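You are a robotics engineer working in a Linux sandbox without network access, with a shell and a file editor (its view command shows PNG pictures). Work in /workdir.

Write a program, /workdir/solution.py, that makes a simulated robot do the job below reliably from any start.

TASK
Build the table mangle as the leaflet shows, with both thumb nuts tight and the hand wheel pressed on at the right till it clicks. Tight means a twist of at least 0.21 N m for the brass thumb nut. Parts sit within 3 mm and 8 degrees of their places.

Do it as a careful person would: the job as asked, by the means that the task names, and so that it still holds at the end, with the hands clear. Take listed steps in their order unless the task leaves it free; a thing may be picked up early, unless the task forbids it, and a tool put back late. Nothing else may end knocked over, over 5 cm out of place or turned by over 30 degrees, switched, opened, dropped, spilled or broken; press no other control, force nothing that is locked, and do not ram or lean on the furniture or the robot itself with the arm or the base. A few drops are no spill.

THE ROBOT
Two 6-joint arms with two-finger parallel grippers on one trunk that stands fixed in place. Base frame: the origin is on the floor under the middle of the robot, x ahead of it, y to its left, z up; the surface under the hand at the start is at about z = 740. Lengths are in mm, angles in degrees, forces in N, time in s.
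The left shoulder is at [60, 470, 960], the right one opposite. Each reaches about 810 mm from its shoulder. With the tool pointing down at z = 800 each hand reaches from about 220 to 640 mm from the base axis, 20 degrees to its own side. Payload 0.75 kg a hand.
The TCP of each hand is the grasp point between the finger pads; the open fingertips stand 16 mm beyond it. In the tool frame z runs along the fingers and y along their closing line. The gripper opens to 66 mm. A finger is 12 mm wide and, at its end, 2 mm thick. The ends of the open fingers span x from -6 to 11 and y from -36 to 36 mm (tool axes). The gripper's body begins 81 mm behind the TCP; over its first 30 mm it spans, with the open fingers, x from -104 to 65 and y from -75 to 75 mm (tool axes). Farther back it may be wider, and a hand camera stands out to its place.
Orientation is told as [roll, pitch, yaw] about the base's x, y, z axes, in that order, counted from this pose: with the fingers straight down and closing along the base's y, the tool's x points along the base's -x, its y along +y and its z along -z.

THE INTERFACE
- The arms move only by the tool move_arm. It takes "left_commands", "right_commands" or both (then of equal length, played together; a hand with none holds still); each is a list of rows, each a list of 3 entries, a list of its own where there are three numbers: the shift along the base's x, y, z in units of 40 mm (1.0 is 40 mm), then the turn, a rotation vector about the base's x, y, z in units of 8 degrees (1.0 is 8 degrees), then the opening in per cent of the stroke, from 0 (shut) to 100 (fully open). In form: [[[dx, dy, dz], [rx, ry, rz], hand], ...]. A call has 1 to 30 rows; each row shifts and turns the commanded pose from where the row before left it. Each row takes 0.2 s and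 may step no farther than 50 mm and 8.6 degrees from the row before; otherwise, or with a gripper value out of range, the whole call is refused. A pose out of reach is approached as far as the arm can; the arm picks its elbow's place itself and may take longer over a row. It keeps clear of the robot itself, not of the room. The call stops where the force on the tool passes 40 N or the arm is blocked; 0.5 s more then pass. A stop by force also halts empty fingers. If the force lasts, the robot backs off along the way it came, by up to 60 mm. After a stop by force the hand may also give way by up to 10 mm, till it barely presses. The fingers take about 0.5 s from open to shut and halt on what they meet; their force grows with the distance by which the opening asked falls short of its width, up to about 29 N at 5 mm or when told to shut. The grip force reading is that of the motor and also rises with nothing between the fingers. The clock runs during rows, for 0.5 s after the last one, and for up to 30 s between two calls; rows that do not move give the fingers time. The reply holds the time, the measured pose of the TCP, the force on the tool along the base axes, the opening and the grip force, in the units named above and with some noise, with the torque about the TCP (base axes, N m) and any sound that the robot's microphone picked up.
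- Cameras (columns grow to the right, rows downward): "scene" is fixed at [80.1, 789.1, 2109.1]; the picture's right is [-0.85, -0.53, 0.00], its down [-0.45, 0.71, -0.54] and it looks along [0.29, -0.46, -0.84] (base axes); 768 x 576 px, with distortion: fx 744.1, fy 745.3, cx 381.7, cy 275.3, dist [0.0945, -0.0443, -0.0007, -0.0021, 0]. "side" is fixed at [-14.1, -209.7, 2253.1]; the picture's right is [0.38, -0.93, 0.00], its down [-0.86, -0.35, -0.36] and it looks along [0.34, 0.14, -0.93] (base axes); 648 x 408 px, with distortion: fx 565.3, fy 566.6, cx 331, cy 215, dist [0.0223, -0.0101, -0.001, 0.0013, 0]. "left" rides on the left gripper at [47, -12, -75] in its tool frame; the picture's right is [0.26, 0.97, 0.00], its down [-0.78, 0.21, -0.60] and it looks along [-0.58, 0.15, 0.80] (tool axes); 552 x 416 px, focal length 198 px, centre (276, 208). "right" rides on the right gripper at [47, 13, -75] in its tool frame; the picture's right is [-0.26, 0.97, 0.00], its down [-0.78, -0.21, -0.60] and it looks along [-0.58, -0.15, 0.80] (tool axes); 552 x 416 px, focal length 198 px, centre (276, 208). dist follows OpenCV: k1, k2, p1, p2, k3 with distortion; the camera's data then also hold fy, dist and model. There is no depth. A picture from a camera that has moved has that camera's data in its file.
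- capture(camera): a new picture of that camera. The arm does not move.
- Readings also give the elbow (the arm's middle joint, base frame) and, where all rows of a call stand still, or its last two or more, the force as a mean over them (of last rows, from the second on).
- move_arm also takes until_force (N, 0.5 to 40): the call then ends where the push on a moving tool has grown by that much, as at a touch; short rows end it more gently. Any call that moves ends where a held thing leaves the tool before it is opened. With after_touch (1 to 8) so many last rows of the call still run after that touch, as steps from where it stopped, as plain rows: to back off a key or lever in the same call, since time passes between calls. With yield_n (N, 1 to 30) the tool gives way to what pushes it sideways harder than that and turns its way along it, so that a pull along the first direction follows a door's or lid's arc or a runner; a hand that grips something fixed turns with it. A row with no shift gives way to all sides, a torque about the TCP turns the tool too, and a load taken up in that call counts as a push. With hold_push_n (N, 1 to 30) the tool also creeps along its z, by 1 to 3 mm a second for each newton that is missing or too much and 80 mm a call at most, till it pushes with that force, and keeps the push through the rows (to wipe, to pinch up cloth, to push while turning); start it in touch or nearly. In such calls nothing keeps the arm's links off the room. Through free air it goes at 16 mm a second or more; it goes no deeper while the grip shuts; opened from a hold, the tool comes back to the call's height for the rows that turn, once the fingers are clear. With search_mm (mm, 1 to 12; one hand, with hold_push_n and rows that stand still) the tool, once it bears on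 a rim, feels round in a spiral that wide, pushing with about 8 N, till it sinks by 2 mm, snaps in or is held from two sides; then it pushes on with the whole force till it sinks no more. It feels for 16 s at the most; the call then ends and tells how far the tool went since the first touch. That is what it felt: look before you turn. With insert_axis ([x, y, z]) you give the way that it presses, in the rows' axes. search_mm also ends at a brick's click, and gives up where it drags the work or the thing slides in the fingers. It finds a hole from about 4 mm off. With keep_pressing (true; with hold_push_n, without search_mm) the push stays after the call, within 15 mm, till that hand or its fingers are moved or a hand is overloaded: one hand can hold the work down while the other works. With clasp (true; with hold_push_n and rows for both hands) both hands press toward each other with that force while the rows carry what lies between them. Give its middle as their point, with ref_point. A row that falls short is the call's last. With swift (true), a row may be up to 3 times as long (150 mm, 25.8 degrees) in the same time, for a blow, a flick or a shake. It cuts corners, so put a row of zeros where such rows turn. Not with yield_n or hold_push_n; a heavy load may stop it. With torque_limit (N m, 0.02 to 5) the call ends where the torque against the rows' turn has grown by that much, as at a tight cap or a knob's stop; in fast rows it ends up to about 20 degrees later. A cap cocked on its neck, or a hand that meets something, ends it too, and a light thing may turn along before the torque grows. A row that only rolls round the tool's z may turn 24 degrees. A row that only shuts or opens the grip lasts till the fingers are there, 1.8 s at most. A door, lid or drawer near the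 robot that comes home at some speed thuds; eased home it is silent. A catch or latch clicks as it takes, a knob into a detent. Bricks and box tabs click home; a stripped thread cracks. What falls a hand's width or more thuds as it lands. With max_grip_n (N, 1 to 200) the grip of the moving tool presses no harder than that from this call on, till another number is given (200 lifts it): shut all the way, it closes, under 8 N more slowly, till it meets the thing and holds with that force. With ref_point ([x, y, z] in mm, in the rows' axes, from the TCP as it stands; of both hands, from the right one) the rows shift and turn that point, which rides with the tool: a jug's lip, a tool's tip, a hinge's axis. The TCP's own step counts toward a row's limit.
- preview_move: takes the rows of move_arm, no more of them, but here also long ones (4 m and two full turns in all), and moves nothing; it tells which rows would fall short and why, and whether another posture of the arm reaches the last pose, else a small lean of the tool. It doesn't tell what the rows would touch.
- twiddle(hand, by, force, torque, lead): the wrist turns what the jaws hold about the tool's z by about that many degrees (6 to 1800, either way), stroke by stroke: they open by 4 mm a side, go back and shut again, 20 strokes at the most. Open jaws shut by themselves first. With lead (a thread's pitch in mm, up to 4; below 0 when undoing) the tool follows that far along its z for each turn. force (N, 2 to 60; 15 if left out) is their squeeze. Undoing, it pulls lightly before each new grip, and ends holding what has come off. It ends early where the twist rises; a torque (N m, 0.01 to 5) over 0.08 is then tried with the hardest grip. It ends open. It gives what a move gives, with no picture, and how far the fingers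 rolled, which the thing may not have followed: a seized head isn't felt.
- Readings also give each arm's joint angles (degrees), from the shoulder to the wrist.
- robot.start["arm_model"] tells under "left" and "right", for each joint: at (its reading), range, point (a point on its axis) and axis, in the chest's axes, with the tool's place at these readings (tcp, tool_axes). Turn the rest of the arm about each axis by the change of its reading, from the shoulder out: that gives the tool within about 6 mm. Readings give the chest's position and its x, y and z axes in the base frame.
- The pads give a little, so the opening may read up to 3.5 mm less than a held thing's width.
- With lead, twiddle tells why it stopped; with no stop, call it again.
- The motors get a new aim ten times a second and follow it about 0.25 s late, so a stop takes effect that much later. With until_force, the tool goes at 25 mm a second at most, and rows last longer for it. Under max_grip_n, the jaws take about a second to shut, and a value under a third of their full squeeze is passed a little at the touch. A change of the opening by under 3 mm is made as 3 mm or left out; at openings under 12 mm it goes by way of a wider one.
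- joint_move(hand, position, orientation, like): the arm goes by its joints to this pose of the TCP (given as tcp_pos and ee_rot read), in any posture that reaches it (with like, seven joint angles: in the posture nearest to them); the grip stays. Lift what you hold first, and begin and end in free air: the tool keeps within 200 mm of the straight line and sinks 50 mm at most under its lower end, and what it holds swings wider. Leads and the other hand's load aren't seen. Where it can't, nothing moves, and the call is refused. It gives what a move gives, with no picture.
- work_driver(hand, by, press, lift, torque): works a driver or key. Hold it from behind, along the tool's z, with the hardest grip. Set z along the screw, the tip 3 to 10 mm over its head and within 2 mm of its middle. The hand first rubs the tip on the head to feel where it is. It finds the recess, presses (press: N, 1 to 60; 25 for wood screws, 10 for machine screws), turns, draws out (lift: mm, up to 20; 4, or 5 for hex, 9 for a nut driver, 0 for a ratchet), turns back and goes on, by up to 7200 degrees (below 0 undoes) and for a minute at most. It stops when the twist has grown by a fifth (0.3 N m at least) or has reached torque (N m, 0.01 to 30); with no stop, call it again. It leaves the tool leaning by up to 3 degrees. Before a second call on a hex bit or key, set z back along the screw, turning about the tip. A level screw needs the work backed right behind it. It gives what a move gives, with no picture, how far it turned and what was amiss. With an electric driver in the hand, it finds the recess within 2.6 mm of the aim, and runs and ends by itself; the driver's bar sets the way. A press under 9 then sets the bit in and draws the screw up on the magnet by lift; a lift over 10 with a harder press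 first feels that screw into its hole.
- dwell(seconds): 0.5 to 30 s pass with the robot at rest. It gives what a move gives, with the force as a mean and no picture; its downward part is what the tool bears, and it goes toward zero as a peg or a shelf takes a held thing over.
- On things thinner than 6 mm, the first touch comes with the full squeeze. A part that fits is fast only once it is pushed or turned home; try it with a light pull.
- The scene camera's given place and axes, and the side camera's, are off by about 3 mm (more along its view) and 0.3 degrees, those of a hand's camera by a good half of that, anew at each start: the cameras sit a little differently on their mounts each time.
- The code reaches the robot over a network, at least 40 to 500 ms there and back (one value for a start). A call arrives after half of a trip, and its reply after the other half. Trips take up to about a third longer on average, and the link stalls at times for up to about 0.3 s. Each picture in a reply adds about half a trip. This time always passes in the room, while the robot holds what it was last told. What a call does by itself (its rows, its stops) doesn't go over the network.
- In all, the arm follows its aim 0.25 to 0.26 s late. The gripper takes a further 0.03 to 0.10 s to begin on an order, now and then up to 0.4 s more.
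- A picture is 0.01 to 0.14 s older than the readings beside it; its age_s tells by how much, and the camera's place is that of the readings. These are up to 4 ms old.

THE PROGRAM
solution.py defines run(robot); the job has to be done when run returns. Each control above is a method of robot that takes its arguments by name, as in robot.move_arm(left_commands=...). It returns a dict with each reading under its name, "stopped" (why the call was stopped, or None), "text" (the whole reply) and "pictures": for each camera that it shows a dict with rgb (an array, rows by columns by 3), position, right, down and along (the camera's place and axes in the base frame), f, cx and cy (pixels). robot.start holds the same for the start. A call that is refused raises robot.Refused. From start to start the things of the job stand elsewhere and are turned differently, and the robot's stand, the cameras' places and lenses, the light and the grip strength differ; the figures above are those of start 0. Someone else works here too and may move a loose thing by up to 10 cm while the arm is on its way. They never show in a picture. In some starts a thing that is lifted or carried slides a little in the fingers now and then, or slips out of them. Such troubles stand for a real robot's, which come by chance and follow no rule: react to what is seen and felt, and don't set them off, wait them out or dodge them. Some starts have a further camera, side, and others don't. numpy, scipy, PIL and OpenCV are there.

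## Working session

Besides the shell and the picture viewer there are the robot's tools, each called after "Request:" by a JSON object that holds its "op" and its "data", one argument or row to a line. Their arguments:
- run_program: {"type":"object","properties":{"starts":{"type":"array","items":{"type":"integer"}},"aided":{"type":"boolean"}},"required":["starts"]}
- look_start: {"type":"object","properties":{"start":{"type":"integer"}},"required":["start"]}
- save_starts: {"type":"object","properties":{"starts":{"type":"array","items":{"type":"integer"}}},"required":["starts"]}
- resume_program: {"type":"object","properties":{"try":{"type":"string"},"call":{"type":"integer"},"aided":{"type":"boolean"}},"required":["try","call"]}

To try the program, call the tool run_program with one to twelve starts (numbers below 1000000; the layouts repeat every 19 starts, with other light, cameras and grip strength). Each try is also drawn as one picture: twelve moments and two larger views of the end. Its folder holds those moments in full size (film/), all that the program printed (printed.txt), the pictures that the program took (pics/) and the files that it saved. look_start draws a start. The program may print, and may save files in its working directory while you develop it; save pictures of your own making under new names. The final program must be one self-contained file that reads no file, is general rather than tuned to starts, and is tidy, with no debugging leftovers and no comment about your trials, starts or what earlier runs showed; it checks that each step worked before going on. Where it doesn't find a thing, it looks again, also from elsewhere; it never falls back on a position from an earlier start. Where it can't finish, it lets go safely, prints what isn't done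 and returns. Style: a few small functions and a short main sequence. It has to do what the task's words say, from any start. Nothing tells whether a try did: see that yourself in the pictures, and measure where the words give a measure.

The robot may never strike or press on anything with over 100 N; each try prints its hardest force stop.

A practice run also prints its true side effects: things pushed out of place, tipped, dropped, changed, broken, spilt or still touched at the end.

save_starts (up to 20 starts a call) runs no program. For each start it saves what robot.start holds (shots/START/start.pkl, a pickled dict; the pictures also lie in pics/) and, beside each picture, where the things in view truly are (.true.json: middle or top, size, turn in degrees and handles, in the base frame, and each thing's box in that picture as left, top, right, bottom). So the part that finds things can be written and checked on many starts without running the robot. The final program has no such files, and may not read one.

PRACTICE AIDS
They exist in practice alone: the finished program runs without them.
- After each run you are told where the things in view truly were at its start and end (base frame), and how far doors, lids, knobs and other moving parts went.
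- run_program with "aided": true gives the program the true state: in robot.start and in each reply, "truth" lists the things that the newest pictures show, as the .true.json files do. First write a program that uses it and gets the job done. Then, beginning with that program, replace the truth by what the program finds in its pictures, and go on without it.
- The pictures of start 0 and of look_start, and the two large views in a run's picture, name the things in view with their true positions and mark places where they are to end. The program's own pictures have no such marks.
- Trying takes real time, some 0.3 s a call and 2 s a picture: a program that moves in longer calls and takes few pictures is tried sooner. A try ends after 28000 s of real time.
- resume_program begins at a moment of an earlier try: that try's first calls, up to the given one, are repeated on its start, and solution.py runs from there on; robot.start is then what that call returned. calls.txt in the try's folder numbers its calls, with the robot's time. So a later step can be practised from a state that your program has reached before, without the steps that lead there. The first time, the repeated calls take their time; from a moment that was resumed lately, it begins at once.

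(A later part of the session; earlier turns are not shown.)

```bash
cd /workdir; ls; ls src w; wc -l src/*.py w/*.py; cat w/hooks.py; cat w/tour.py; cat w/build.py
```

```text
__pycache__
dev0.py
pics
runs
shots
solution.py
src
start0
w
src:
a_geo.py
b_kin.py
c_shape.py
d_models.py
e_vision.py
f_arm.py
g_cell.py

w:
P.py
__pycache__
allframes.py
build.py
c.png
c2.png
carve.py
fake.py
ff.pkl
ff2.pkl
ff2.py
ff3.pkl
ff3.py
fitframe.py
fm_l.png
fm_r.png
frames.pkl
geo.py
hooks.py
kc.py
kin.py
lib.py
m0.png
m1.png
m2.png
m3.png
simctl.py
tab.py
tour.py
vox.npy
   64 src/a_geo.py
   51 src/b_kin.py
  117 src/c_shape.py
   54 src/d_models.py
  175 src/e_vision.py
  135 src/f_arm.py
  204 src/g_cell.py
   33 w/P.py
   22 w/allframes.py
    7 w/build.py
   21 w/carve.py
   22 w/fake.py
   21 w/ff2.py
   23 w/ff3.py
   58 w/fitframe.py
   76 w/geo.py
   26 w/hooks.py
   29 w/kc.py
   27 w/kin.py
   41 w/lib.py
   41 w/simctl.py
   14 w/tab.py
   31 w/tour.py
 1292 total
# ---- DEV HOOKS
import pickle,time,traceback,sys,os
np.set_printoptions(precision=1,suppress=True,linewidth=200)
_src=open('/workdir/w/P.py').read(); exec(_src[_src.index('def draw('):])
class Rec:
    def __init__(s,robot):
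        s._r=robot; s.start=robot.start; s.Refused=robot.Refused; s.log=[('start',{},s.pack(robot.start))]; s.n=0; s.t=0; s.truth=robot.start.get('truth')
    def pack(s,r):
        r=dict(r)
        if r.get('pictures'): r['pictures']={k:{**p,'rgb':cv2.imencode('.png',p['rgb'],[cv2.IMWRITE_PNG_COMPRESSION,1])[1]} for k,p in r['pictures'].items() if k in SIDE}
        return r
    def __getattr__(s,name):
        def call(**kw):
            r=getattr(s._r,name)(**kw); s.n+=1; s.t=r.get('t',s.t); s.log.append((name,kw,s.pack(r)))
            if r.get('truth'): s.truth=r['truth']
            return r
        return call
def recorded(body):
    def run(robot):
        R=robot if getattr(robot,'replay',0) else Rec(robot); globals()['ROBOT']=R; t=time.process_time()
        try: body(R)
        except Exception: traceback.print_exc(file=sys.stdout)
        print('cpu',round(time.process_time()-t),'calls',R.n)
        if R is not robot: pickle.dump(R.log,open('log.pkl','wb')); print('\n'*3000)
    return run
def say(*a): print(f'[{ROBOT.n} {ROBOT.t:.0f}s]',*a,flush=True)
def tour(robot):
    c=Cell(robot); out=[]; tr=robot.start['truth']
    sf=Cell.sight_frame
    def sight(self,view,rough):
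        f=sf(self,view,rough); say('sight',view.hand,view.q,f.step,round(f.score,2),f.met,xyz(self.frame.pose),self.arms[view.hand].errors); return f
    Cell.sight_frame=sight
    lk=Cell.look
    def look(self,arm,picture=None):
        v=lk(self,arm,picture); out.append([tag[0],robot.n]); return v
    Cell.look=look; tag=['frame']
    c.find_frame(); say([a.band*10 for a in c.arms.values()])
    tag[0]='over'
    for h,ys in (('right',(-50,-250)),('left',(150,400))):
        for y in ys: c.overview(c.arms[h],y)
        c.park(c.arms[h])
    c.parts=[true_body(t) for t in tr]; c.unseen=[Body(Shape(any=[box(170,400,-600,50,0,290)]),c.frame.pose)]
    for h in ('left','right'):
        arm=c.arms[h]
        for t,b in sorted(zip(tr,c.parts),key=lambda a:-a[0]['centre'][1]):
            if (b.middle()[1]>30)!=(h=='left'): continue
            tag[0]=t['name']; big=b.shape.radius>70; been=[]
            for k in range(NV):
                def cost(q):
                    e=unit((arm.tool(q)@arm.camera_in_tool())[:,:3,3]-b.middle())
                    return norm(q-arm.q,axis=1)/900+sum(.6*np.maximum(e@x-.5,0) for x in been)
                try: v=c.go_look(arm,carry(b.pose,b.shape.skin(10)),(150,220) if big else (105,135),cost,margin=20,without=[b],count=4000,flattest=20); been.append(unit(v.eye()-b.middle()))
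                except Trouble as e: say(t['name'],e)
        c.park(arm)
    pickle.dump(dict(tags=out,truth=tr,errors={h:a.errors for h,a in c.arms.items()},frame=c.frame.pose),open('tour.pkl','wb'))
NV=2
run=recorded(tour)
import glob,sys
mode=sys.argv[1] if len(sys.argv)>1 else 'dev'
text='\n\n'.join(open(f).read().rstrip('\n')+'\n' for f in sorted(glob.glob('/workdir/src/[a-z]_*.py')))
if mode!='final':
    text+='\n\n'+open('/workdir/w/hooks.py').read()
    if mode!='dev': text+='\n\n'+open(mode).read()
open('/workdir/solution.py','w').write(text); compile(text,'solution.py','exec'); print(len(text.splitlines()),'lines')
```

```bash
cd /workdir; cat src/a_geo.py src/b_kin.py src/c_shape.py src/d_models.py
```

```text
"""Builds the table mangle with two arms, guided by the hand cameras.

Lengths are in mm and angles in degrees; a pose is a 4 x 4 matrix in the base frame.
"""
import itertools

import cv2
import numpy as np
from numpy.linalg import inv, norm
from scipy.optimize import least_squares
from scipy.spatial import ConvexHull
from scipy.spatial.transform import Rotation


class Trouble(Exception):
    """A step did not work out."""


# ---------------------------------------------------------------- poses

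X, Y, Z = 0, 1, 2


def turn(axis, degrees):
    """Rotation(s) about a coordinate axis."""
    a = np.radians(degrees)
    i, j = (axis + 1) % 3, (axis + 2) % 3
    T = np.tile(np.eye(4), np.shape(a) + (1, 1))
    T[..., i, i] = T[..., j, j] = np.cos(a)
    T[..., j, i], T[..., i, j] = np.sin(a), -np.sin(a)
    return T


def shift(x=0, y=0, z=0):
    T = np.eye(4)
    T[:3, 3] = x, y, z
    return T


def carry(T, points):
    """The points as seen from outside the pose(s) T."""
    return points @ np.swapaxes(T[..., :3, :3], -1, -2) + T[..., None, :3, 3]


def pose_of(step):
    """Pose from a shift and a rotation vector."""
    T = shift(*step[:3])
    T[:3, :3] = Rotation.from_rotvec(step[3:], degrees=True).as_matrix()
    return T


def step_between(A, B):
    """Shift and rotation vector, in base axes, that lead from pose(s) A to B."""
    spin = Rotation.from_matrix(B[..., :3, :3] @ np.swapaxes(A[..., :3, :3], -1, -2))
    return np.concatenate([B[..., :3, 3] - A[..., :3, 3], spin.as_rotvec(degrees=True)], -1)


def stepped(T, step):
    """Pose T after a shift and a turn about its own origin, both in base axes."""
    return shift(*T[:3, 3]) @ pose_of(step) @ shift(*-T[:3, 3]) @ T


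def unit(v):
    return v / np.maximum(norm(v, axis=-1, keepdims=True), 1e-9)
# ---------------------------------------------------------------- kinematics

SIDE = {'left': -1, 'right': 1}
UPPER_ARM, FOREARM, HAND_LENGTH = (60, 0, 300), 300, 199.7


def shoulder(hand):
    return np.array([60, -470 * SIDE[hand], 960.0])


def links(hand, q):
    """Poses of upper arm, forearm, wrist and tool for joint angles q."""
    s, q = SIDE[hand], np.moveaxis(np.asarray(q, float), -1, 0)
    upper = shift(*shoulder(hand)) @ turn(Z, s * q[0]) @ turn(Y, q[1])
    fore = upper @ shift(*UPPER_ARM) @ turn(Y, q[2])
    wrist = fore @ shift(z=FOREARM) @ turn(Z, s * q[3]) @ turn(Y, q[4])
    return upper, fore, wrist, wrist @ turn(Z, s * q[5]) @ shift(z=HAND_LENGTH)


def forward(hand, q):
    return links(hand, q)[3]


def inverse(hand, T, bend):
    """Joint angles for tool pose(s) T, the wrist bent by the sign of bend; NaN if out of reach."""
    s, a, b = SIDE[hand], norm(UPPER_ARM), FOREARM
    w = T[..., :3, 3] - HAND_LENGTH * T[..., :3, 2] - shoulder(hand)
    d, crook = norm(w, axis=-1), np.arctan2(UPPER_ARM[0], UPPER_ARM[2])
    with np.errstate(invalid='ignore'):
        elbow = np.arccos((d * d - a * a - b * b) / (2 * a * b)) + crook
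        lift = np.arccos(w[..., 2] / d) - np.arccos((d * d + a * a - b * b) / (2 * a * d)) - crook
    waist = np.arctan2(w[..., 1], w[..., 0])
    M = turn(Y, -np.degrees(lift + elbow)) @ turn(Z, -np.degrees(waist)) @ T
    k = np.where(np.asarray(bend) < 0, -1, 1)
    return np.degrees(np.stack([s * waist, lift, elbow,
                                s * np.arctan2(k * M[..., 1, 2], k * M[..., 0, 2]),
                                k * np.arccos(np.clip(M[..., 2, 2], -1, 1)),
                                s * np.arctan2(k * M[..., 2, 1], -k * M[..., 2, 0])], -1))


def jacobian(hand, q):
    """Tool step per degree of each joint (6 x 6)."""
    return step_between(forward(hand, q), forward(hand, q + 0.01 * np.eye(6))).T / 0.01


def leeway(q):
    """Degrees left to the nearest joint limit or singular posture; negative if there are none."""
    q = np.moveaxis(q, -1, 0)
    room = [110 - abs(q[0]), 68 - q[1], q[1] + 60, q[2] - 18, 160 - q[2], 168 - abs(q[3]),
            abs(q[4]) - 10, 116 - q[4], q[4] + 98, 168 - abs(q[5])]
    return np.nan_to_num(np.min(room, axis=0), nan=-99)
# ---------------------------------------------------------------- shapes


def box(x0, x1, y0, y1, z0, z1):
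    return np.array(list(itertools.product((x0, x1), (y0, y1), (z0, z1))), float)


def rod(radius, z0, z1, x=0, y=0, tip=None, sides=20):
    """Upright cylinder, or cone that narrows to the radius tip."""
    a = np.linspace(0, 2 * np.pi, sides, endpoint=False)
    ring = np.c_[np.cos(a), np.sin(a), 0 * a] * (1 + 3.3 / sides ** 2)
    return np.vstack([ring * radius + [x, y, z0], ring * (tip or radius) + [x, y, z1]])


def axle(radius, y0, y1):
    return rod(radius, y0, y1)[:, [0, 2, 1]]


def mirrored(points, axis):
    return [points, points * np.where(np.arange(3) == axis, -1, 1)]


class Shape:
    """Convex solids, each with a colour. A 'hole' only adds its rim to the outline."""

    def __init__(self, **colours):
        solids = [(ConvexHull(p), colour) for colour, group in colours.items() for p in group]
        edges = [(*edge, colour) for hull, colour in solids for edge in self.edges_of(hull)]
        self.points, self.along, self.face_a, self.face_b, self.edge_colour = map(np.array, zip(*edges))
        self.hulls, names = zip(*[s for s in solids if s[1] != 'hole'])
        self.colours = np.array(names + ('',))
        planes = [np.unique(hull.equations.round(4), axis=0) for hull in self.hulls]
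        self.planes = np.array([np.resize(p, (max(map(len, planes)), 4)) for p in planes])
        self.plane_counts = [len(p) for p in planes]
        self.low = np.array([hull.min_bound for hull in self.hulls])
        self.high = np.array([hull.max_bound for hull in self.hulls])
        self.corners = box(*np.c_[self.low.min(0), self.high.max(0)].ravel())
        self.middle = self.corners.mean(0)
        self.radius = norm(self.corners[0] - self.middle)
        self.skins = {}

    @staticmethod
    def edges_of(hull):
        """Samples along the edges: place, direction and the normals of both faces."""
        normals, spacing = hull.equations[:, :3], np.clip(hull.area ** 0.5 / 25, 2, 4)
        for f, (corners, neighbours) in enumerate(zip(hull.simplices, hull.neighbors)):
            for k, g in enumerate(neighbours):
                if g > f and normals[f] @ normals[g] < 0.9999:
                    a, b = hull.points[np.delete(corners, k)]
                    count = max(1, round(norm(b - a) / spacing))
                    for t in (np.arange(count) + 0.5) / count:
                        yield a + t * (b - a), unit(b - a), normals[f], normals[g]

    def skin(self, spacing):
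        """Points all over the surface."""
        if spacing not in self.skins:
            cloud = [hull.points for hull in self.hulls] + [self.points[self.edge_colour != 'hole']]
            for a, b, c in (hull.points[t] for hull in self.hulls for t in hull.simplices):
                u, v = np.meshgrid(*[np.linspace(0, 1, int(1.5 * norm(e - a) / spacing) + 2) for e in (b, c)])
                cloud.append(a + np.outer(u[u + v <= 1], b - a) + np.outer(v[u + v <= 1], c - a))
            cloud = np.vstack(cloud)
            self.skins[spacing] = cloud[np.unique(cloud // spacing, axis=0, return_index=True)[1]]
        return self.skins[spacing]

    def gap(self, points, far):
        """Distance of the points from the shape, up to far; negative inside."""
        gap = np.full(len(points), float(far))
        near = np.flatnonzero(((points > self.corners[0] - far) & (points < self.corners[-1] + far)).all(1))
        for planes, count, low, high in zip(self.planes, self.plane_counts, self.low, self.high):
            i = near[((points[near] > low - far) & (points[near] < high + far)).all(1)]
            if len(i):
                gap[i] = np.minimum(gap[i], (points[i] @ planes[:count, :3].T + planes[:count, 3]).max(1))
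        return gap

    def cast(self, eye, rays):
        """Where the rays first meet the shape: multiple of the ray, colour and normal."""
        rays = np.where(abs(rays) < 1e-9, 1e-9, rays)
        a, b = (self.low - eye) / rays[:, None], (self.high - eye) / rays[:, None]
        ray, solid = np.nonzero(np.maximum(np.minimum(a, b).max(2), 0) < np.maximum(a, b).min(2))
        planes = self.planes[solid]
        slope = np.einsum('npk,nk->np', planes[..., :3], rays[ray]) + 1e-12
        t = -(planes[..., :3] @ eye + planes[..., 3]) / slope
        entries = np.where(slope < 0, t, -np.inf)
        entry = entries.max(1, initial=-np.inf)
        hit = np.flatnonzero((entry > 0) & (entry < np.where(slope > 0, t, np.inf).min(1, initial=np.inf)))
        hit = hit[np.argsort(-entry[hit])]
        depth, which, normal = np.full(len(rays), np.inf), np.full(len(rays), -1), np.zeros_like(rays)
        depth[ray[hit]], which[ray[hit]] = entry[hit], solid[hit]
        normal[ray[hit]] = planes[hit, entries[hit].argmax(1), :3]
        return depth, self.colours[which], normal


class Body:
    """A shape at a pose."""

    def __init__(self, shape, pose=None):
        self.shape, self.pose = shape, pose

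    def middle(self):
        return carry(self.pose, self.shape.middle[None])[0]

    def cast(self, eye, rays):
        return self.shape.cast(carry(inv(self.pose), eye[None])[0], rays @ self.pose[:3, :3])


def gaps(shape, poses, bodies, spacing=5, far=20):
    """Least distance, up to far, between the shape at each of the poses and the bodies."""
    least = np.full(len(poses), float(far))
    for body in bodies:
        T = inv(body.pose) @ poses
        corners = carry(T, shape.corners)
        near = np.flatnonzero(((corners.max(1) > body.shape.corners[0] - far)
                               & (corners.min(1) < body.shape.corners[-1] + far)).all(1))
        if len(near):
            points = carry(T[near], shape.skin(spacing)).reshape(-1, 3)
            least[near] = np.minimum(least[near], body.shape.gap(points, far).reshape(len(near), -1).min(1))
    return least
# ---------------------------------------------------------------- the robot and the things

# A finger's y counts outward from its pad.
FINGER = Shape(hand=[np.vstack([box(-2.5, 8, 0, 2.5, 16, 16), box(-6, 11.5, 1, 8, 0, 0),
                                box(-22, 19, 4.5, 23, -40, -40)]),
                     box(-25, 22, 5, 27, -74, -40), axle(13, 5, 26) + [18, 0, -52]])
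PALM = {hand: Shape(hand=[box(-26, 26, -76, 76, -105, -73), box(-39, 39, -45, 45, -140, -73),
                          box(38, 66, 12 * s - 12, 12 * s + 12, -96, -72),
                          box(-113, -39, -28, 28, -140, -95), box(-38, 38, -38, 38, -235, -140)])
        for hand, s in SIDE.items()}
UPPER_LINK = Shape(hand=[box(-45, 45, -50, 50, -40, 340), box(0, 100, -50, 50, 260, 340)])
FORE_LINK = Shape(hand=[box(-38, 38, -42, 42, -40, 320)])
PLATFORM = Body(Shape(hand=[box(-300, 185, -700, 700, 0, 840)]), np.eye(4))
TABLE = Shape(table=[box(-330, 600, -900, 900, -100, 0)])


def finger_poses(tool, width):
    return [tool @ shift(y=width / 2), tool @ np.diag([1., -1, 1, 1]) @ shift(y=width / 2)]


def slotted(half, z_notch, top):
    """An H-shaped piece that slides on the posts: a core between two flanges."""
    notch = [] if z_notch == top else [piece for y0, y1, x in ((-9.3, 9.3, half), (9.3, 12.5, 18), (-12.5, -9.3, 18))
                                       for piece in mirrored(box(6, x, y0, y1, z_notch, top), X)]
    return [box(-half, half, -9.3, 9.3, 0, z_notch), *mirrored(box(-18, 18, 9.3, 12.5, 0, z_notch), Y), *notch]


def upright():
    return [box(-26, 26, 87.6, 102.5, 9, 47.4), box(-63.3, -26, 87.6, 102.5, 9, 64.4),
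            *mirrored(box(13, 26, 87.6, 102.5, 47.4, 164), X)]


# The frame's origin lies on the table, midway between the slots; y runs along the rollers.
FRAME = Shape(green=[box(-69.6, 48.6, -124.5, 124.5, 0, 9), *[p for s in upright() for p in mirrored(s, Y)]],
              steel=[*mirrored(rod(3.8, 64.4, 80, -52, 95.2, 2.5), Y),
                     rod(2.5, 164, 188.3, -19.1, 95), rod(2.5, 164, 188.3, 19.1, -95)])
LEAFLET = Shape(white=[carry(turn(Y, 33), box(0, 3, -214, 214, 0, 317))])
BEARING = Shape(wood=slotted(11, 15, 27))
BLOCK = Shape(black=slotted(11, 17, 17), steel=[rod(3.5, 17, 29, tip=2.5)])
BUFFER = Shape(red=[rod(11, 0, 24)], hole=[rod(4.5, 0, 24)])
NUT = Shape(brass=[rod(7, 0, 7), rod(13.7, 7, 17)], hole=[rod(3, 0, 17)])
GREY_ROLLER = Shape(grey=[axle(20, -80, 80)], steel=[axle(5, -149, 103)])
CREAM_ROLLER = Shape(cream=[axle(20, -80, 80)], brass=[*mirrored(axle(16, 80, 85), Y), *mirrored(axle(11, 85, 103), Y)])
BAR = Shape(green=[box(-28, 28, -112, 112, 0, 10), box(-7, 7, -42, 42, 10, 26)],
            hole=[rod(4.5, 0, 10, -19, 95), rod(4.5, 0, 10, 19, -95)])
BOARD = Shape(wood=[box(-21, 21, -110, 110, 0, 12)], hole=mirrored(rod(5, 0, 12, 0, 95), Y))
PAN = Shape(steel=[box(-26, 26, -81, 81, 0, 1),
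                   *mirrored(np.vstack([box(25, 26, -81, 81, 0, 0), box(27.5, 29, -84, 84, 24, 24)]), X),
                   *mirrored(np.vstack([box(-26, 26, 80, 81, 0, 0), box(-29, 29, 82.5, 84, 24, 24)]), Y)])
RIM = np.vstack([carry(turn(Z, a), box(37.3, 46.3, 0, 0, 0, 9)) for a in (0, 22.5)])
WHEEL = Shape(red=[rod(11, 0, 34), *carry(turn(Z, np.arange(16) * 22.5), RIM),
                   *carry(turn(Z, np.arange(4) * 90 + 45), box(10, 38, -2.5, 2.5, 2, 7))],
              wood=[rod(5, 9, 34, 41)])
REST = Shape(wood=[box(-65, 65, -70, 70, 0, 7)])
```

```bash
cd /workdir; cat src/e_vision.py src/f_arm.py
```

```text
# ---------------------------------------------------------------- seeing

# Colours beside the table's: centre and spread of log(R/G), log(B/G) and log(G).
COLOURS = {'green': ((-0.85, -0.1, -1.0), (0.4, 0.3, 0.8)),
           'red': ((1.2, 0.0, -1.6), (0.5, 0.4, 0.8)),
           'wood': ((0.35, -0.55, -0.9), (0.18, 0.3, 0.7)),
           'brass': ((0.3, -1.5, -0.6), (0.3, 0.7, 0.9)),
           'black': ((-0.08, 0.22, -1.4), (0.12, 0.2, 0.7)),
           'grey': ((-0.15, 0.28, -0.9), (0.1, 0.15, 0.6)),
           'white': ((-0.03, 0.17, 0.0), (0.05, 0.08, 0.3))}


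def sample(image, pixels):
    """Interpolated values at an array of pixel rows."""
    return cv2.remap(image, pixels.astype(np.float32), None, cv2.INTER_LINEAR, borderMode=cv2.BORDER_REPLICATE)


class Camera:
    """A hand camera at a pose of the tool, with the fingers before it."""

    def __init__(self, arm, tool):
        self.focal, self.centre, self.in_tool, self.width = arm.focal, arm.centre, arm.camera_in_tool(), arm.width
        self.pose = tool @ self.in_tool

    def tool(self):
        return self.pose @ inv(self.in_tool)

    def eye(self):
        return self.pose[:3, 3]

    def pixels(self, points):
        local = carry(inv(self.pose), points)
        return self.focal * local[..., :2] / np.maximum(local[..., 2:], 1e-3) + self.centre

    def rays(self, pixels):
        """Rays of unit depth through the pixels."""
        return np.c_[(pixels - self.centre) / self.focal, np.ones(len(pixels))] @ self.pose[:3, :3].T

    def shows(self, points, others=()):
        """Which points lie in the picture, hidden neither by the hand nor by other bodies."""
        pixels = self.pixels(points)
        seen = (pixels > 4).all(1) & (pixels < 2 * self.centre - [5, 28]).all(1)
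        for body in [Body(FINGER, T) for T in finger_poses(self.tool(), self.width)] + list(others):
            i = np.flatnonzero(seen)
            rays, to = points[i] - self.eye(), body.middle() - self.eye()
            i = i[norm(np.cross(unit(rays), to), axis=1) < body.shape.radius]
            if len(i):
                seen[i] = body.cast(self.eye(), points[i] - self.eye())[0] > 0.995
        return seen


def camera_pose(picture):
    T = shift(*picture['position'])
    T[:3, :3] = Rotation.from_matrix(np.transpose([picture[k] for k in ('right', 'down', 'along')])).as_matrix()
    return T


class View(Camera):
    """A picture of a hand camera."""

    def __init__(self, arm, picture):
        super().__init__(arm, arm.tool())
        self.hand, self.q, self.rgb = arm.hand, arm.q, np.float32(picture['rgb'])
        self.as_read = inv(forward(self.hand, self.q)) @ camera_pose(picture)
        self.pose = self.pose_with(arm.errors)
        self.tones, self.shares = None, {}

    def pose_with(self, errors):
        """The camera's pose, given the arm's errors: six joint offsets, then the camera mount's."""
        return forward(self.hand, self.q + errors[:6]) @ self.as_read @ pose_of(errors[6:])

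    def balance(self, table, usual):
        """Takes the table's colour in this picture as the measure for all colours."""
        spots = carry(table, np.array(list(itertools.product(range(-220, 160, 8), range(-450, 450, 8), [0]))))
        logs = np.log(cv2.GaussianBlur(self.rgb, (0, 0), 0.6) + 6)
        tones = np.dstack([logs[..., 0] - logs[..., 1], logs[..., 2] - logs[..., 1], logs[..., 1]])
        found = sample(tones, np.vstack([self.pixels(spots[self.shows(spots)]), self.centre])[None])[0]
        found = found[found[:, 2] > np.percentile(found[:, 2], 90) - 0.4]
        level = np.median(found, axis=0) if len(found) > 100 else np.zeros(3)
        if usual is not None:
            level = np.r_[usual[:2], level[2] if abs(level - usual)[:2].max() < 0.05 and len(found) > 100 else usual[2]]
        self.tones = np.float32(tones - level)
        return level

    def share(self, colour):
        """How much each pixel looks like the colour, from 0 to 1."""
        if colour not in self.shares:
            centre, spread = np.float32(COLOURS[colour])
            self.shares[colour] = 1 / (1 + (((self.tones - centre) / spread) ** 2).sum(2) ** 3 / 8)
        return self.shares[colour]


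def outline(view, body, others, reach):
    """Edge samples that the view should show: model points, pixels, outward normals, inner colours."""
    shape, eye = body.shape, view.eye()
    sight = carry(inv(body.pose), eye[None]) - shape.points
    a, b = (sight * shape.face_a).sum(1) > 0, (sight * shape.face_b).sum(1) > 0
    i = np.flatnonzero((a != b) | (a & b & ((shape.face_a * shape.face_b).sum(1) < 0.85)))
    points = carry(body.pose, shape.points[i])
    depth = (points - eye) @ view.pose[:3, 2]
    keep = (depth > 20) & (body.cast(eye, points - eye)[0] > 1 - 0.4 / norm(points - eye, axis=1))
    i, points, depth = i[keep], points[keep], depth[keep, None]
    pixels = view.pixels(points)
    normals = unit(view.pixels(points + shape.along[i] @ body.pose[:3, :3].T * 0.1) - pixels)[:, ::-1] * [1, -1]
    (t1, c1, n1), (t2, c2, n2) = (body.cast(eye, view.rays(pixels + s * normals)) for s in (1.2, -1.2))
    keep = (c1 != c2) | ((c1 != '') & ((n1 * n2).sum(1) < 0.85)) | (shape.edge_colour[i] == 'hole')
    normals[t1 < t2] *= -1
    inner = np.where(c1 == c2, '', np.where(t1 < t2, c1, c2))
    for s in (-min(reach, 3) - 1, 0, 2):
        keep[keep] = view.shows((eye + depth * view.rays(pixels + s * normals))[keep], others)
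    return shape.points[i[keep]], pixels[keep], normals[keep], inner[keep]


def find_edges(view, pixels, normals, inner, reach):
    """Distance along each normal to the edge in the picture, and whether there is one.

    Far-reaching searches go by the colour inside, near ones by any change."""
    steps = np.arange(-reach - 1, reach + 1.01, 0.5)
    lines = pixels[:, None] + steps[:, None] * normals[:, None]
    profile = np.sqrt(sample(view.rgb, lines))
    strength = norm(profile[:, 2:] - profile[:, :-2], axis=2)
    if reach > 3:
        strength[inner == ''] = 0
        for colour in set(inner) & set(COLOURS):
            share = sample(view.share(colour), lines[inner == colour])
            strength[inner == colour] = 4 * (share[:, :-2] - share[:, 2:])
    steps = steps[1:-1]
    best = np.clip((strength * np.exp(-0.5 * (steps / reach) ** 2)).argmax(1), 1, len(steps) - 2)
    a, b, c = (strength[np.arange(len(best)), best + k] for k in (-1, 0, 1))
    offset = steps[best] + 0.25 * np.clip((a - c) / np.minimum(a - 2 * b + c, -1e-6), -2, 2)
    return offset, (b >= a) & (b >= c) & (b > 0.4)


class Fit:
    """Moves a body so that its edges meet those in the views.

    doubt tells how far it may be off in shift and turn, along the axes of the pose pivot."""

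    def __init__(self, body, views, others, doubt, reaches=(3, 2, 2), pivot=None):
        self.pivot = body.pose @ shift(*body.shape.middle) if pivot is None else pivot
        self.body, self.step = Body(body.shape, body.pose), np.zeros(6)
        self.prior = self.weight = np.diag(1 / np.maximum(doubt, 1e-3) ** 2)
        self.expected, self.score = 0, 0
        for reach in reaches:
            matches = [m for m in (self.match(view, others, reach) for view in views) if m]
            for _ in range(3):
                self.improve(matches, reach)
                self.body.pose = self.pivot @ pose_of(self.step) @ inv(self.pivot) @ body.pose
            self.expected = sum(m[4] for m in matches)
            self.met = sum((abs(self.misses(*m[:4])) < 1).sum() for m in matches)
            self.score = self.met / (self.expected + 10)
        self.pose = self.body.pose

    def match(self, view, others, reach):
        points, pixels, normals, inner = outline(view, self.body, others, reach)
        if len(points) > 5:
            offset, found = find_edges(view, pixels, normals, inner, reach)
            return view, points[found], normals[found], (pixels + offset[:, None] * normals)[found], len(points)

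    def misses(self, view, points, normals, targets):
        return ((targets - view.pixels(carry(self.body.pose, points))) * normals).sum(1)

    def improve(self, matches, reach):
        """One robust Gauss-Newton step."""
        self.weight, pull = self.prior.copy(), -self.prior @ self.step
        for view, points, normals, targets, count in matches:
            miss, world = self.misses(view, points, normals, targets), carry(self.body.pose, points)
            local = carry(inv(view.pose), world)
            slope = np.c_[normals, -(normals * local[:, :2]).sum(1) / local[:, 2]] * view.focal / local[:, 2:]
            slope = slope @ view.pose[:3, :3].T @ self.pivot[:3, :3]
            J = np.c_[slope, np.radians(np.cross(carry(inv(self.pivot), world) - self.step[:3], slope))]
            w = 1 / (1 + (miss / (0.3 * reach)) ** 2) / (0.3 * reach) ** 2 / max(1, count / 40)
            self.weight += J.T @ (J * w[:, None])
            pull += J.T @ (miss * w)
        self.step = self.step + np.linalg.solve(self.weight, pull)
# ---------------------------------------------------------------- moving one arm

STROKE = 66.0
DEAD_BAND = np.array([0.13, 0.87, 0.42, 0.15, 0.12, 0.15])
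AIM_SCATTER = np.array([0.6, 0.6, 0.6, 0.08, 0.08, 0.08])
ROUGH, FINE = np.array([4, 4, 6, 2, 2, 2]), np.array([0.8, 0.8, 2, 1, 1, 1])


class Arm:
    """One arm. Poses are true ones; joint angles are as the arm reads them.

    A joint only moves once its aim is a dead band ahead of it, so the arm keeps track of how
    far each joint is wound up and leads its aims by that much."""

    def __init__(self, robot, hand):
        self.robot, self.hand = robot, hand
        self.errors, self.opening, self.load = np.zeros(12), 100, None
        self.band, self.wound, self.wound_doubt = DEAD_BAND.copy(), np.zeros(6), np.ones(6)
        self.read(robot.start)
        picture = robot.start['pictures'][hand]
        self.focal, self.centre = picture['f'], np.array([picture['cx'], picture['cy']])
        self.mount = inv(forward(hand, self.q)) @ camera_pose(picture)
        self.table_tone = None

    def read(self, reply):
        q = np.delete(reply[self.hand + '_joint angles'], 2)
        J, miss = jacobian(self.hand, q)[:3], reply[self.hand + '_tcp_pos'] - forward(self.hand, q)[:3, 3]
        self.q = q + J.T @ np.linalg.solve(J @ J.T + 12 * np.eye(3), miss)
        self.width, self.reply = reply[self.hand + '_grip_width'], reply

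    def tool(self, q=None):
        return forward(self.hand, (self.q if q is None else q) + self.errors[:6])

    def joints(self, tool, bend=None):
        return inverse(self.hand, tool, self.q[4] if bend is None else bend) - self.errors[:6]

    def camera_in_tool(self):
        return self.mount @ pose_of(self.errors[6:])

    def pieces(self, q, width):
        """Shapes of the arm, with their poses at joint angles q and the spacing to test them at."""
        upper, fore, _, tool = links(self.hand, q + self.errors[:6])
        return [(UPPER_LINK, upper, 25), (FORE_LINK, fore, 12), *hand_pieces(self.hand, tool, width)]

    def bodies(self):
        return [Body(shape, pose) for shape, pose, _ in self.pieces(self.q, self.width)]

    def send(self, steps, **options):
        """Plays tool steps as rows; raises Trouble if the arm is stopped."""
        rows = []
        for step in steps:
            count = int(max(norm(step[:3]) / 48, norm(step[3:]) / 8.3)) + 1
            rows += [[(step[:3] / 40 / count).tolist(), (step[3:] / 8 / count).tolist(), self.opening]] * count
        for i in range(0, len(rows), 30):
            self.read(self.robot.move_arm(**{self.hand + '_commands': rows[i:i + 30]}, **options))
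            if self.reply['stopped']:
                self.wound_doubt += 1
                raise Trouble(f'the {self.hand} arm was stopped: {self.reply["stopped"]}')

    def drive(self, path, learn=True, **options):
        """Goes through the joint angles of the path, one row each."""
        scatter = np.minimum(np.linalg.pinv(jacobian(self.hand, path[-1])) ** 2 @ AIM_SCATTER ** 2, 0.5)
        aims, start, wound = [self.q + self.wound], self.q, np.clip(self.wound, -self.band, self.band)
        for before, q in zip([start, *path], path):
            asked = abs(q - before) > 0.3 * np.sqrt(scatter) / len(path)
            wound = np.where(asked, np.sign(q - before) * self.band, wound * 0.5 ** (1 / len(path)))
            aims.append(q + wound)
        poses = forward(self.hand, np.array(aims))
        self.wound_doubt += (0.02 * abs(path[-1] - start).max()) ** 2 + (0.1 * (wound - self.wound)) ** 2
        self.send(step_between(poses[:-1], poses[1:]), **options)
        self.wound = aims[-1] - self.q
        if learn:
            moved = self.q - start if len(path) == 1 else np.where(asked, wound, 0) / self.band
            stuck = np.where(asked, path[-1] - self.q + 0.5 * np.sign(wound) * np.sqrt(scatter + self.wound_doubt), 0)
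            gain = self.wound_doubt / (self.wound_doubt + scatter)
            slid = abs(moved) > 0.04
            self.wound -= gain * np.where(slid, self.wound - np.sign(moved) * self.band,
                                          stuck if len(path) == 1 else self.wound - wound)
            self.wound_doubt *= np.where(slid, 1 - gain, 1)

    def sweep(self, corners, pace=1.0):
        """Goes along straight lines in joint space, starting and ending gently."""
        path = []
        for a, b in zip([self.q, *corners], corners):
            tools = self.tool(np.linspace(a, b, 9))
            steps = step_between(tools[:-1], tools[1:])
            rows = max(norm(steps[:, :3], axis=1).max() / 5.2, norm(steps[:, 3:], axis=1).max() / 0.95,
                       abs(b - a).max() / 9)
            t = np.linspace(0, 1, int(rows * 1.15 / pace) + 3)[1:]
            path += list(a + np.outer(0.7 * t + 0.3 * t * t * (3 - 2 * t), b - a))
        self.drive(path)

    def line(self, start, goal, spacing):
        """Joint angles along the straight line between two tool poses."""
        step = step_between(start, goal)
        count = int(max(norm(step[:3]), 2 * norm(step[3:])) / spacing) + 1
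        return self.joints(np.array([stepped(start, step * (k + 1) / count) for k in range(count)]))

    def glide(self, goal, spacing=8, **options):
        """Goes straight to the tool pose, by about spacing mm a row."""
        path = self.line(self.tool(), goal, spacing)
        if np.isnan(path).any() or abs(np.diff([self.q, *path], axis=0)).max() > 45:
            raise Trouble(f'the {self.hand} arm cannot go straight there')
        self.drive(list(path), **options)

    def settle(self, goal, within=FINE, tries=7, point=np.eye(4), **options):
        """Corrects until the pose point, which rides with the tool, is where the goal puts it.

        Returns the step that is left."""
        for k in range(tries + 1):
            here = self.tool() @ point
            miss = step_between(here, goal @ point)
            if norm(miss / within) < 1 or k == tries:
                return miss
            J = step_between(here, self.tool(self.q + 0.01 * np.eye(6)) @ point).T / 0.01 / within[:, None]
            damping = np.diag([1, 3, 1, 1, 1, 1]) * 0.06 / within[3] ** 2
            self.drive([self.q + np.linalg.solve(J.T @ J + damping, J.T @ (miss / within))], **options)

    def set_fingers(self, width, **options):
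        self.opening = float(np.clip(100 * width / STROKE, 0, 100))
        self.send([np.zeros(6)] * 2, **options)

    def feel_friction(self):
        """Measures the dead bands by rocking all joints in free air."""
        start, ends, swing = self.q, [], np.array([1.5, 3.5, 3, 2, 2, 2])
        for a, b in itertools.pairwise([0, -1, 0, -1, 0, -1, 0]):
            poses = forward(self.hand, start + swing * np.linspace(a, b, 4)[:, None])
            self.send(step_between(poses[:-1], poses[1:]))
            ends.append(self.q)
        self.band = np.clip((swing - abs(np.diff(ends, axis=0)).mean(0)) / 2, DEAD_BAND / 2, DEAD_BAND * 4)
        self.wound = self.band.copy()


def hand_pieces(hand, tool, width):
    return [(PALM[hand], tool, 9), *[(FINGER, pose, 4) for pose in finger_poses(tool, width)]]
```

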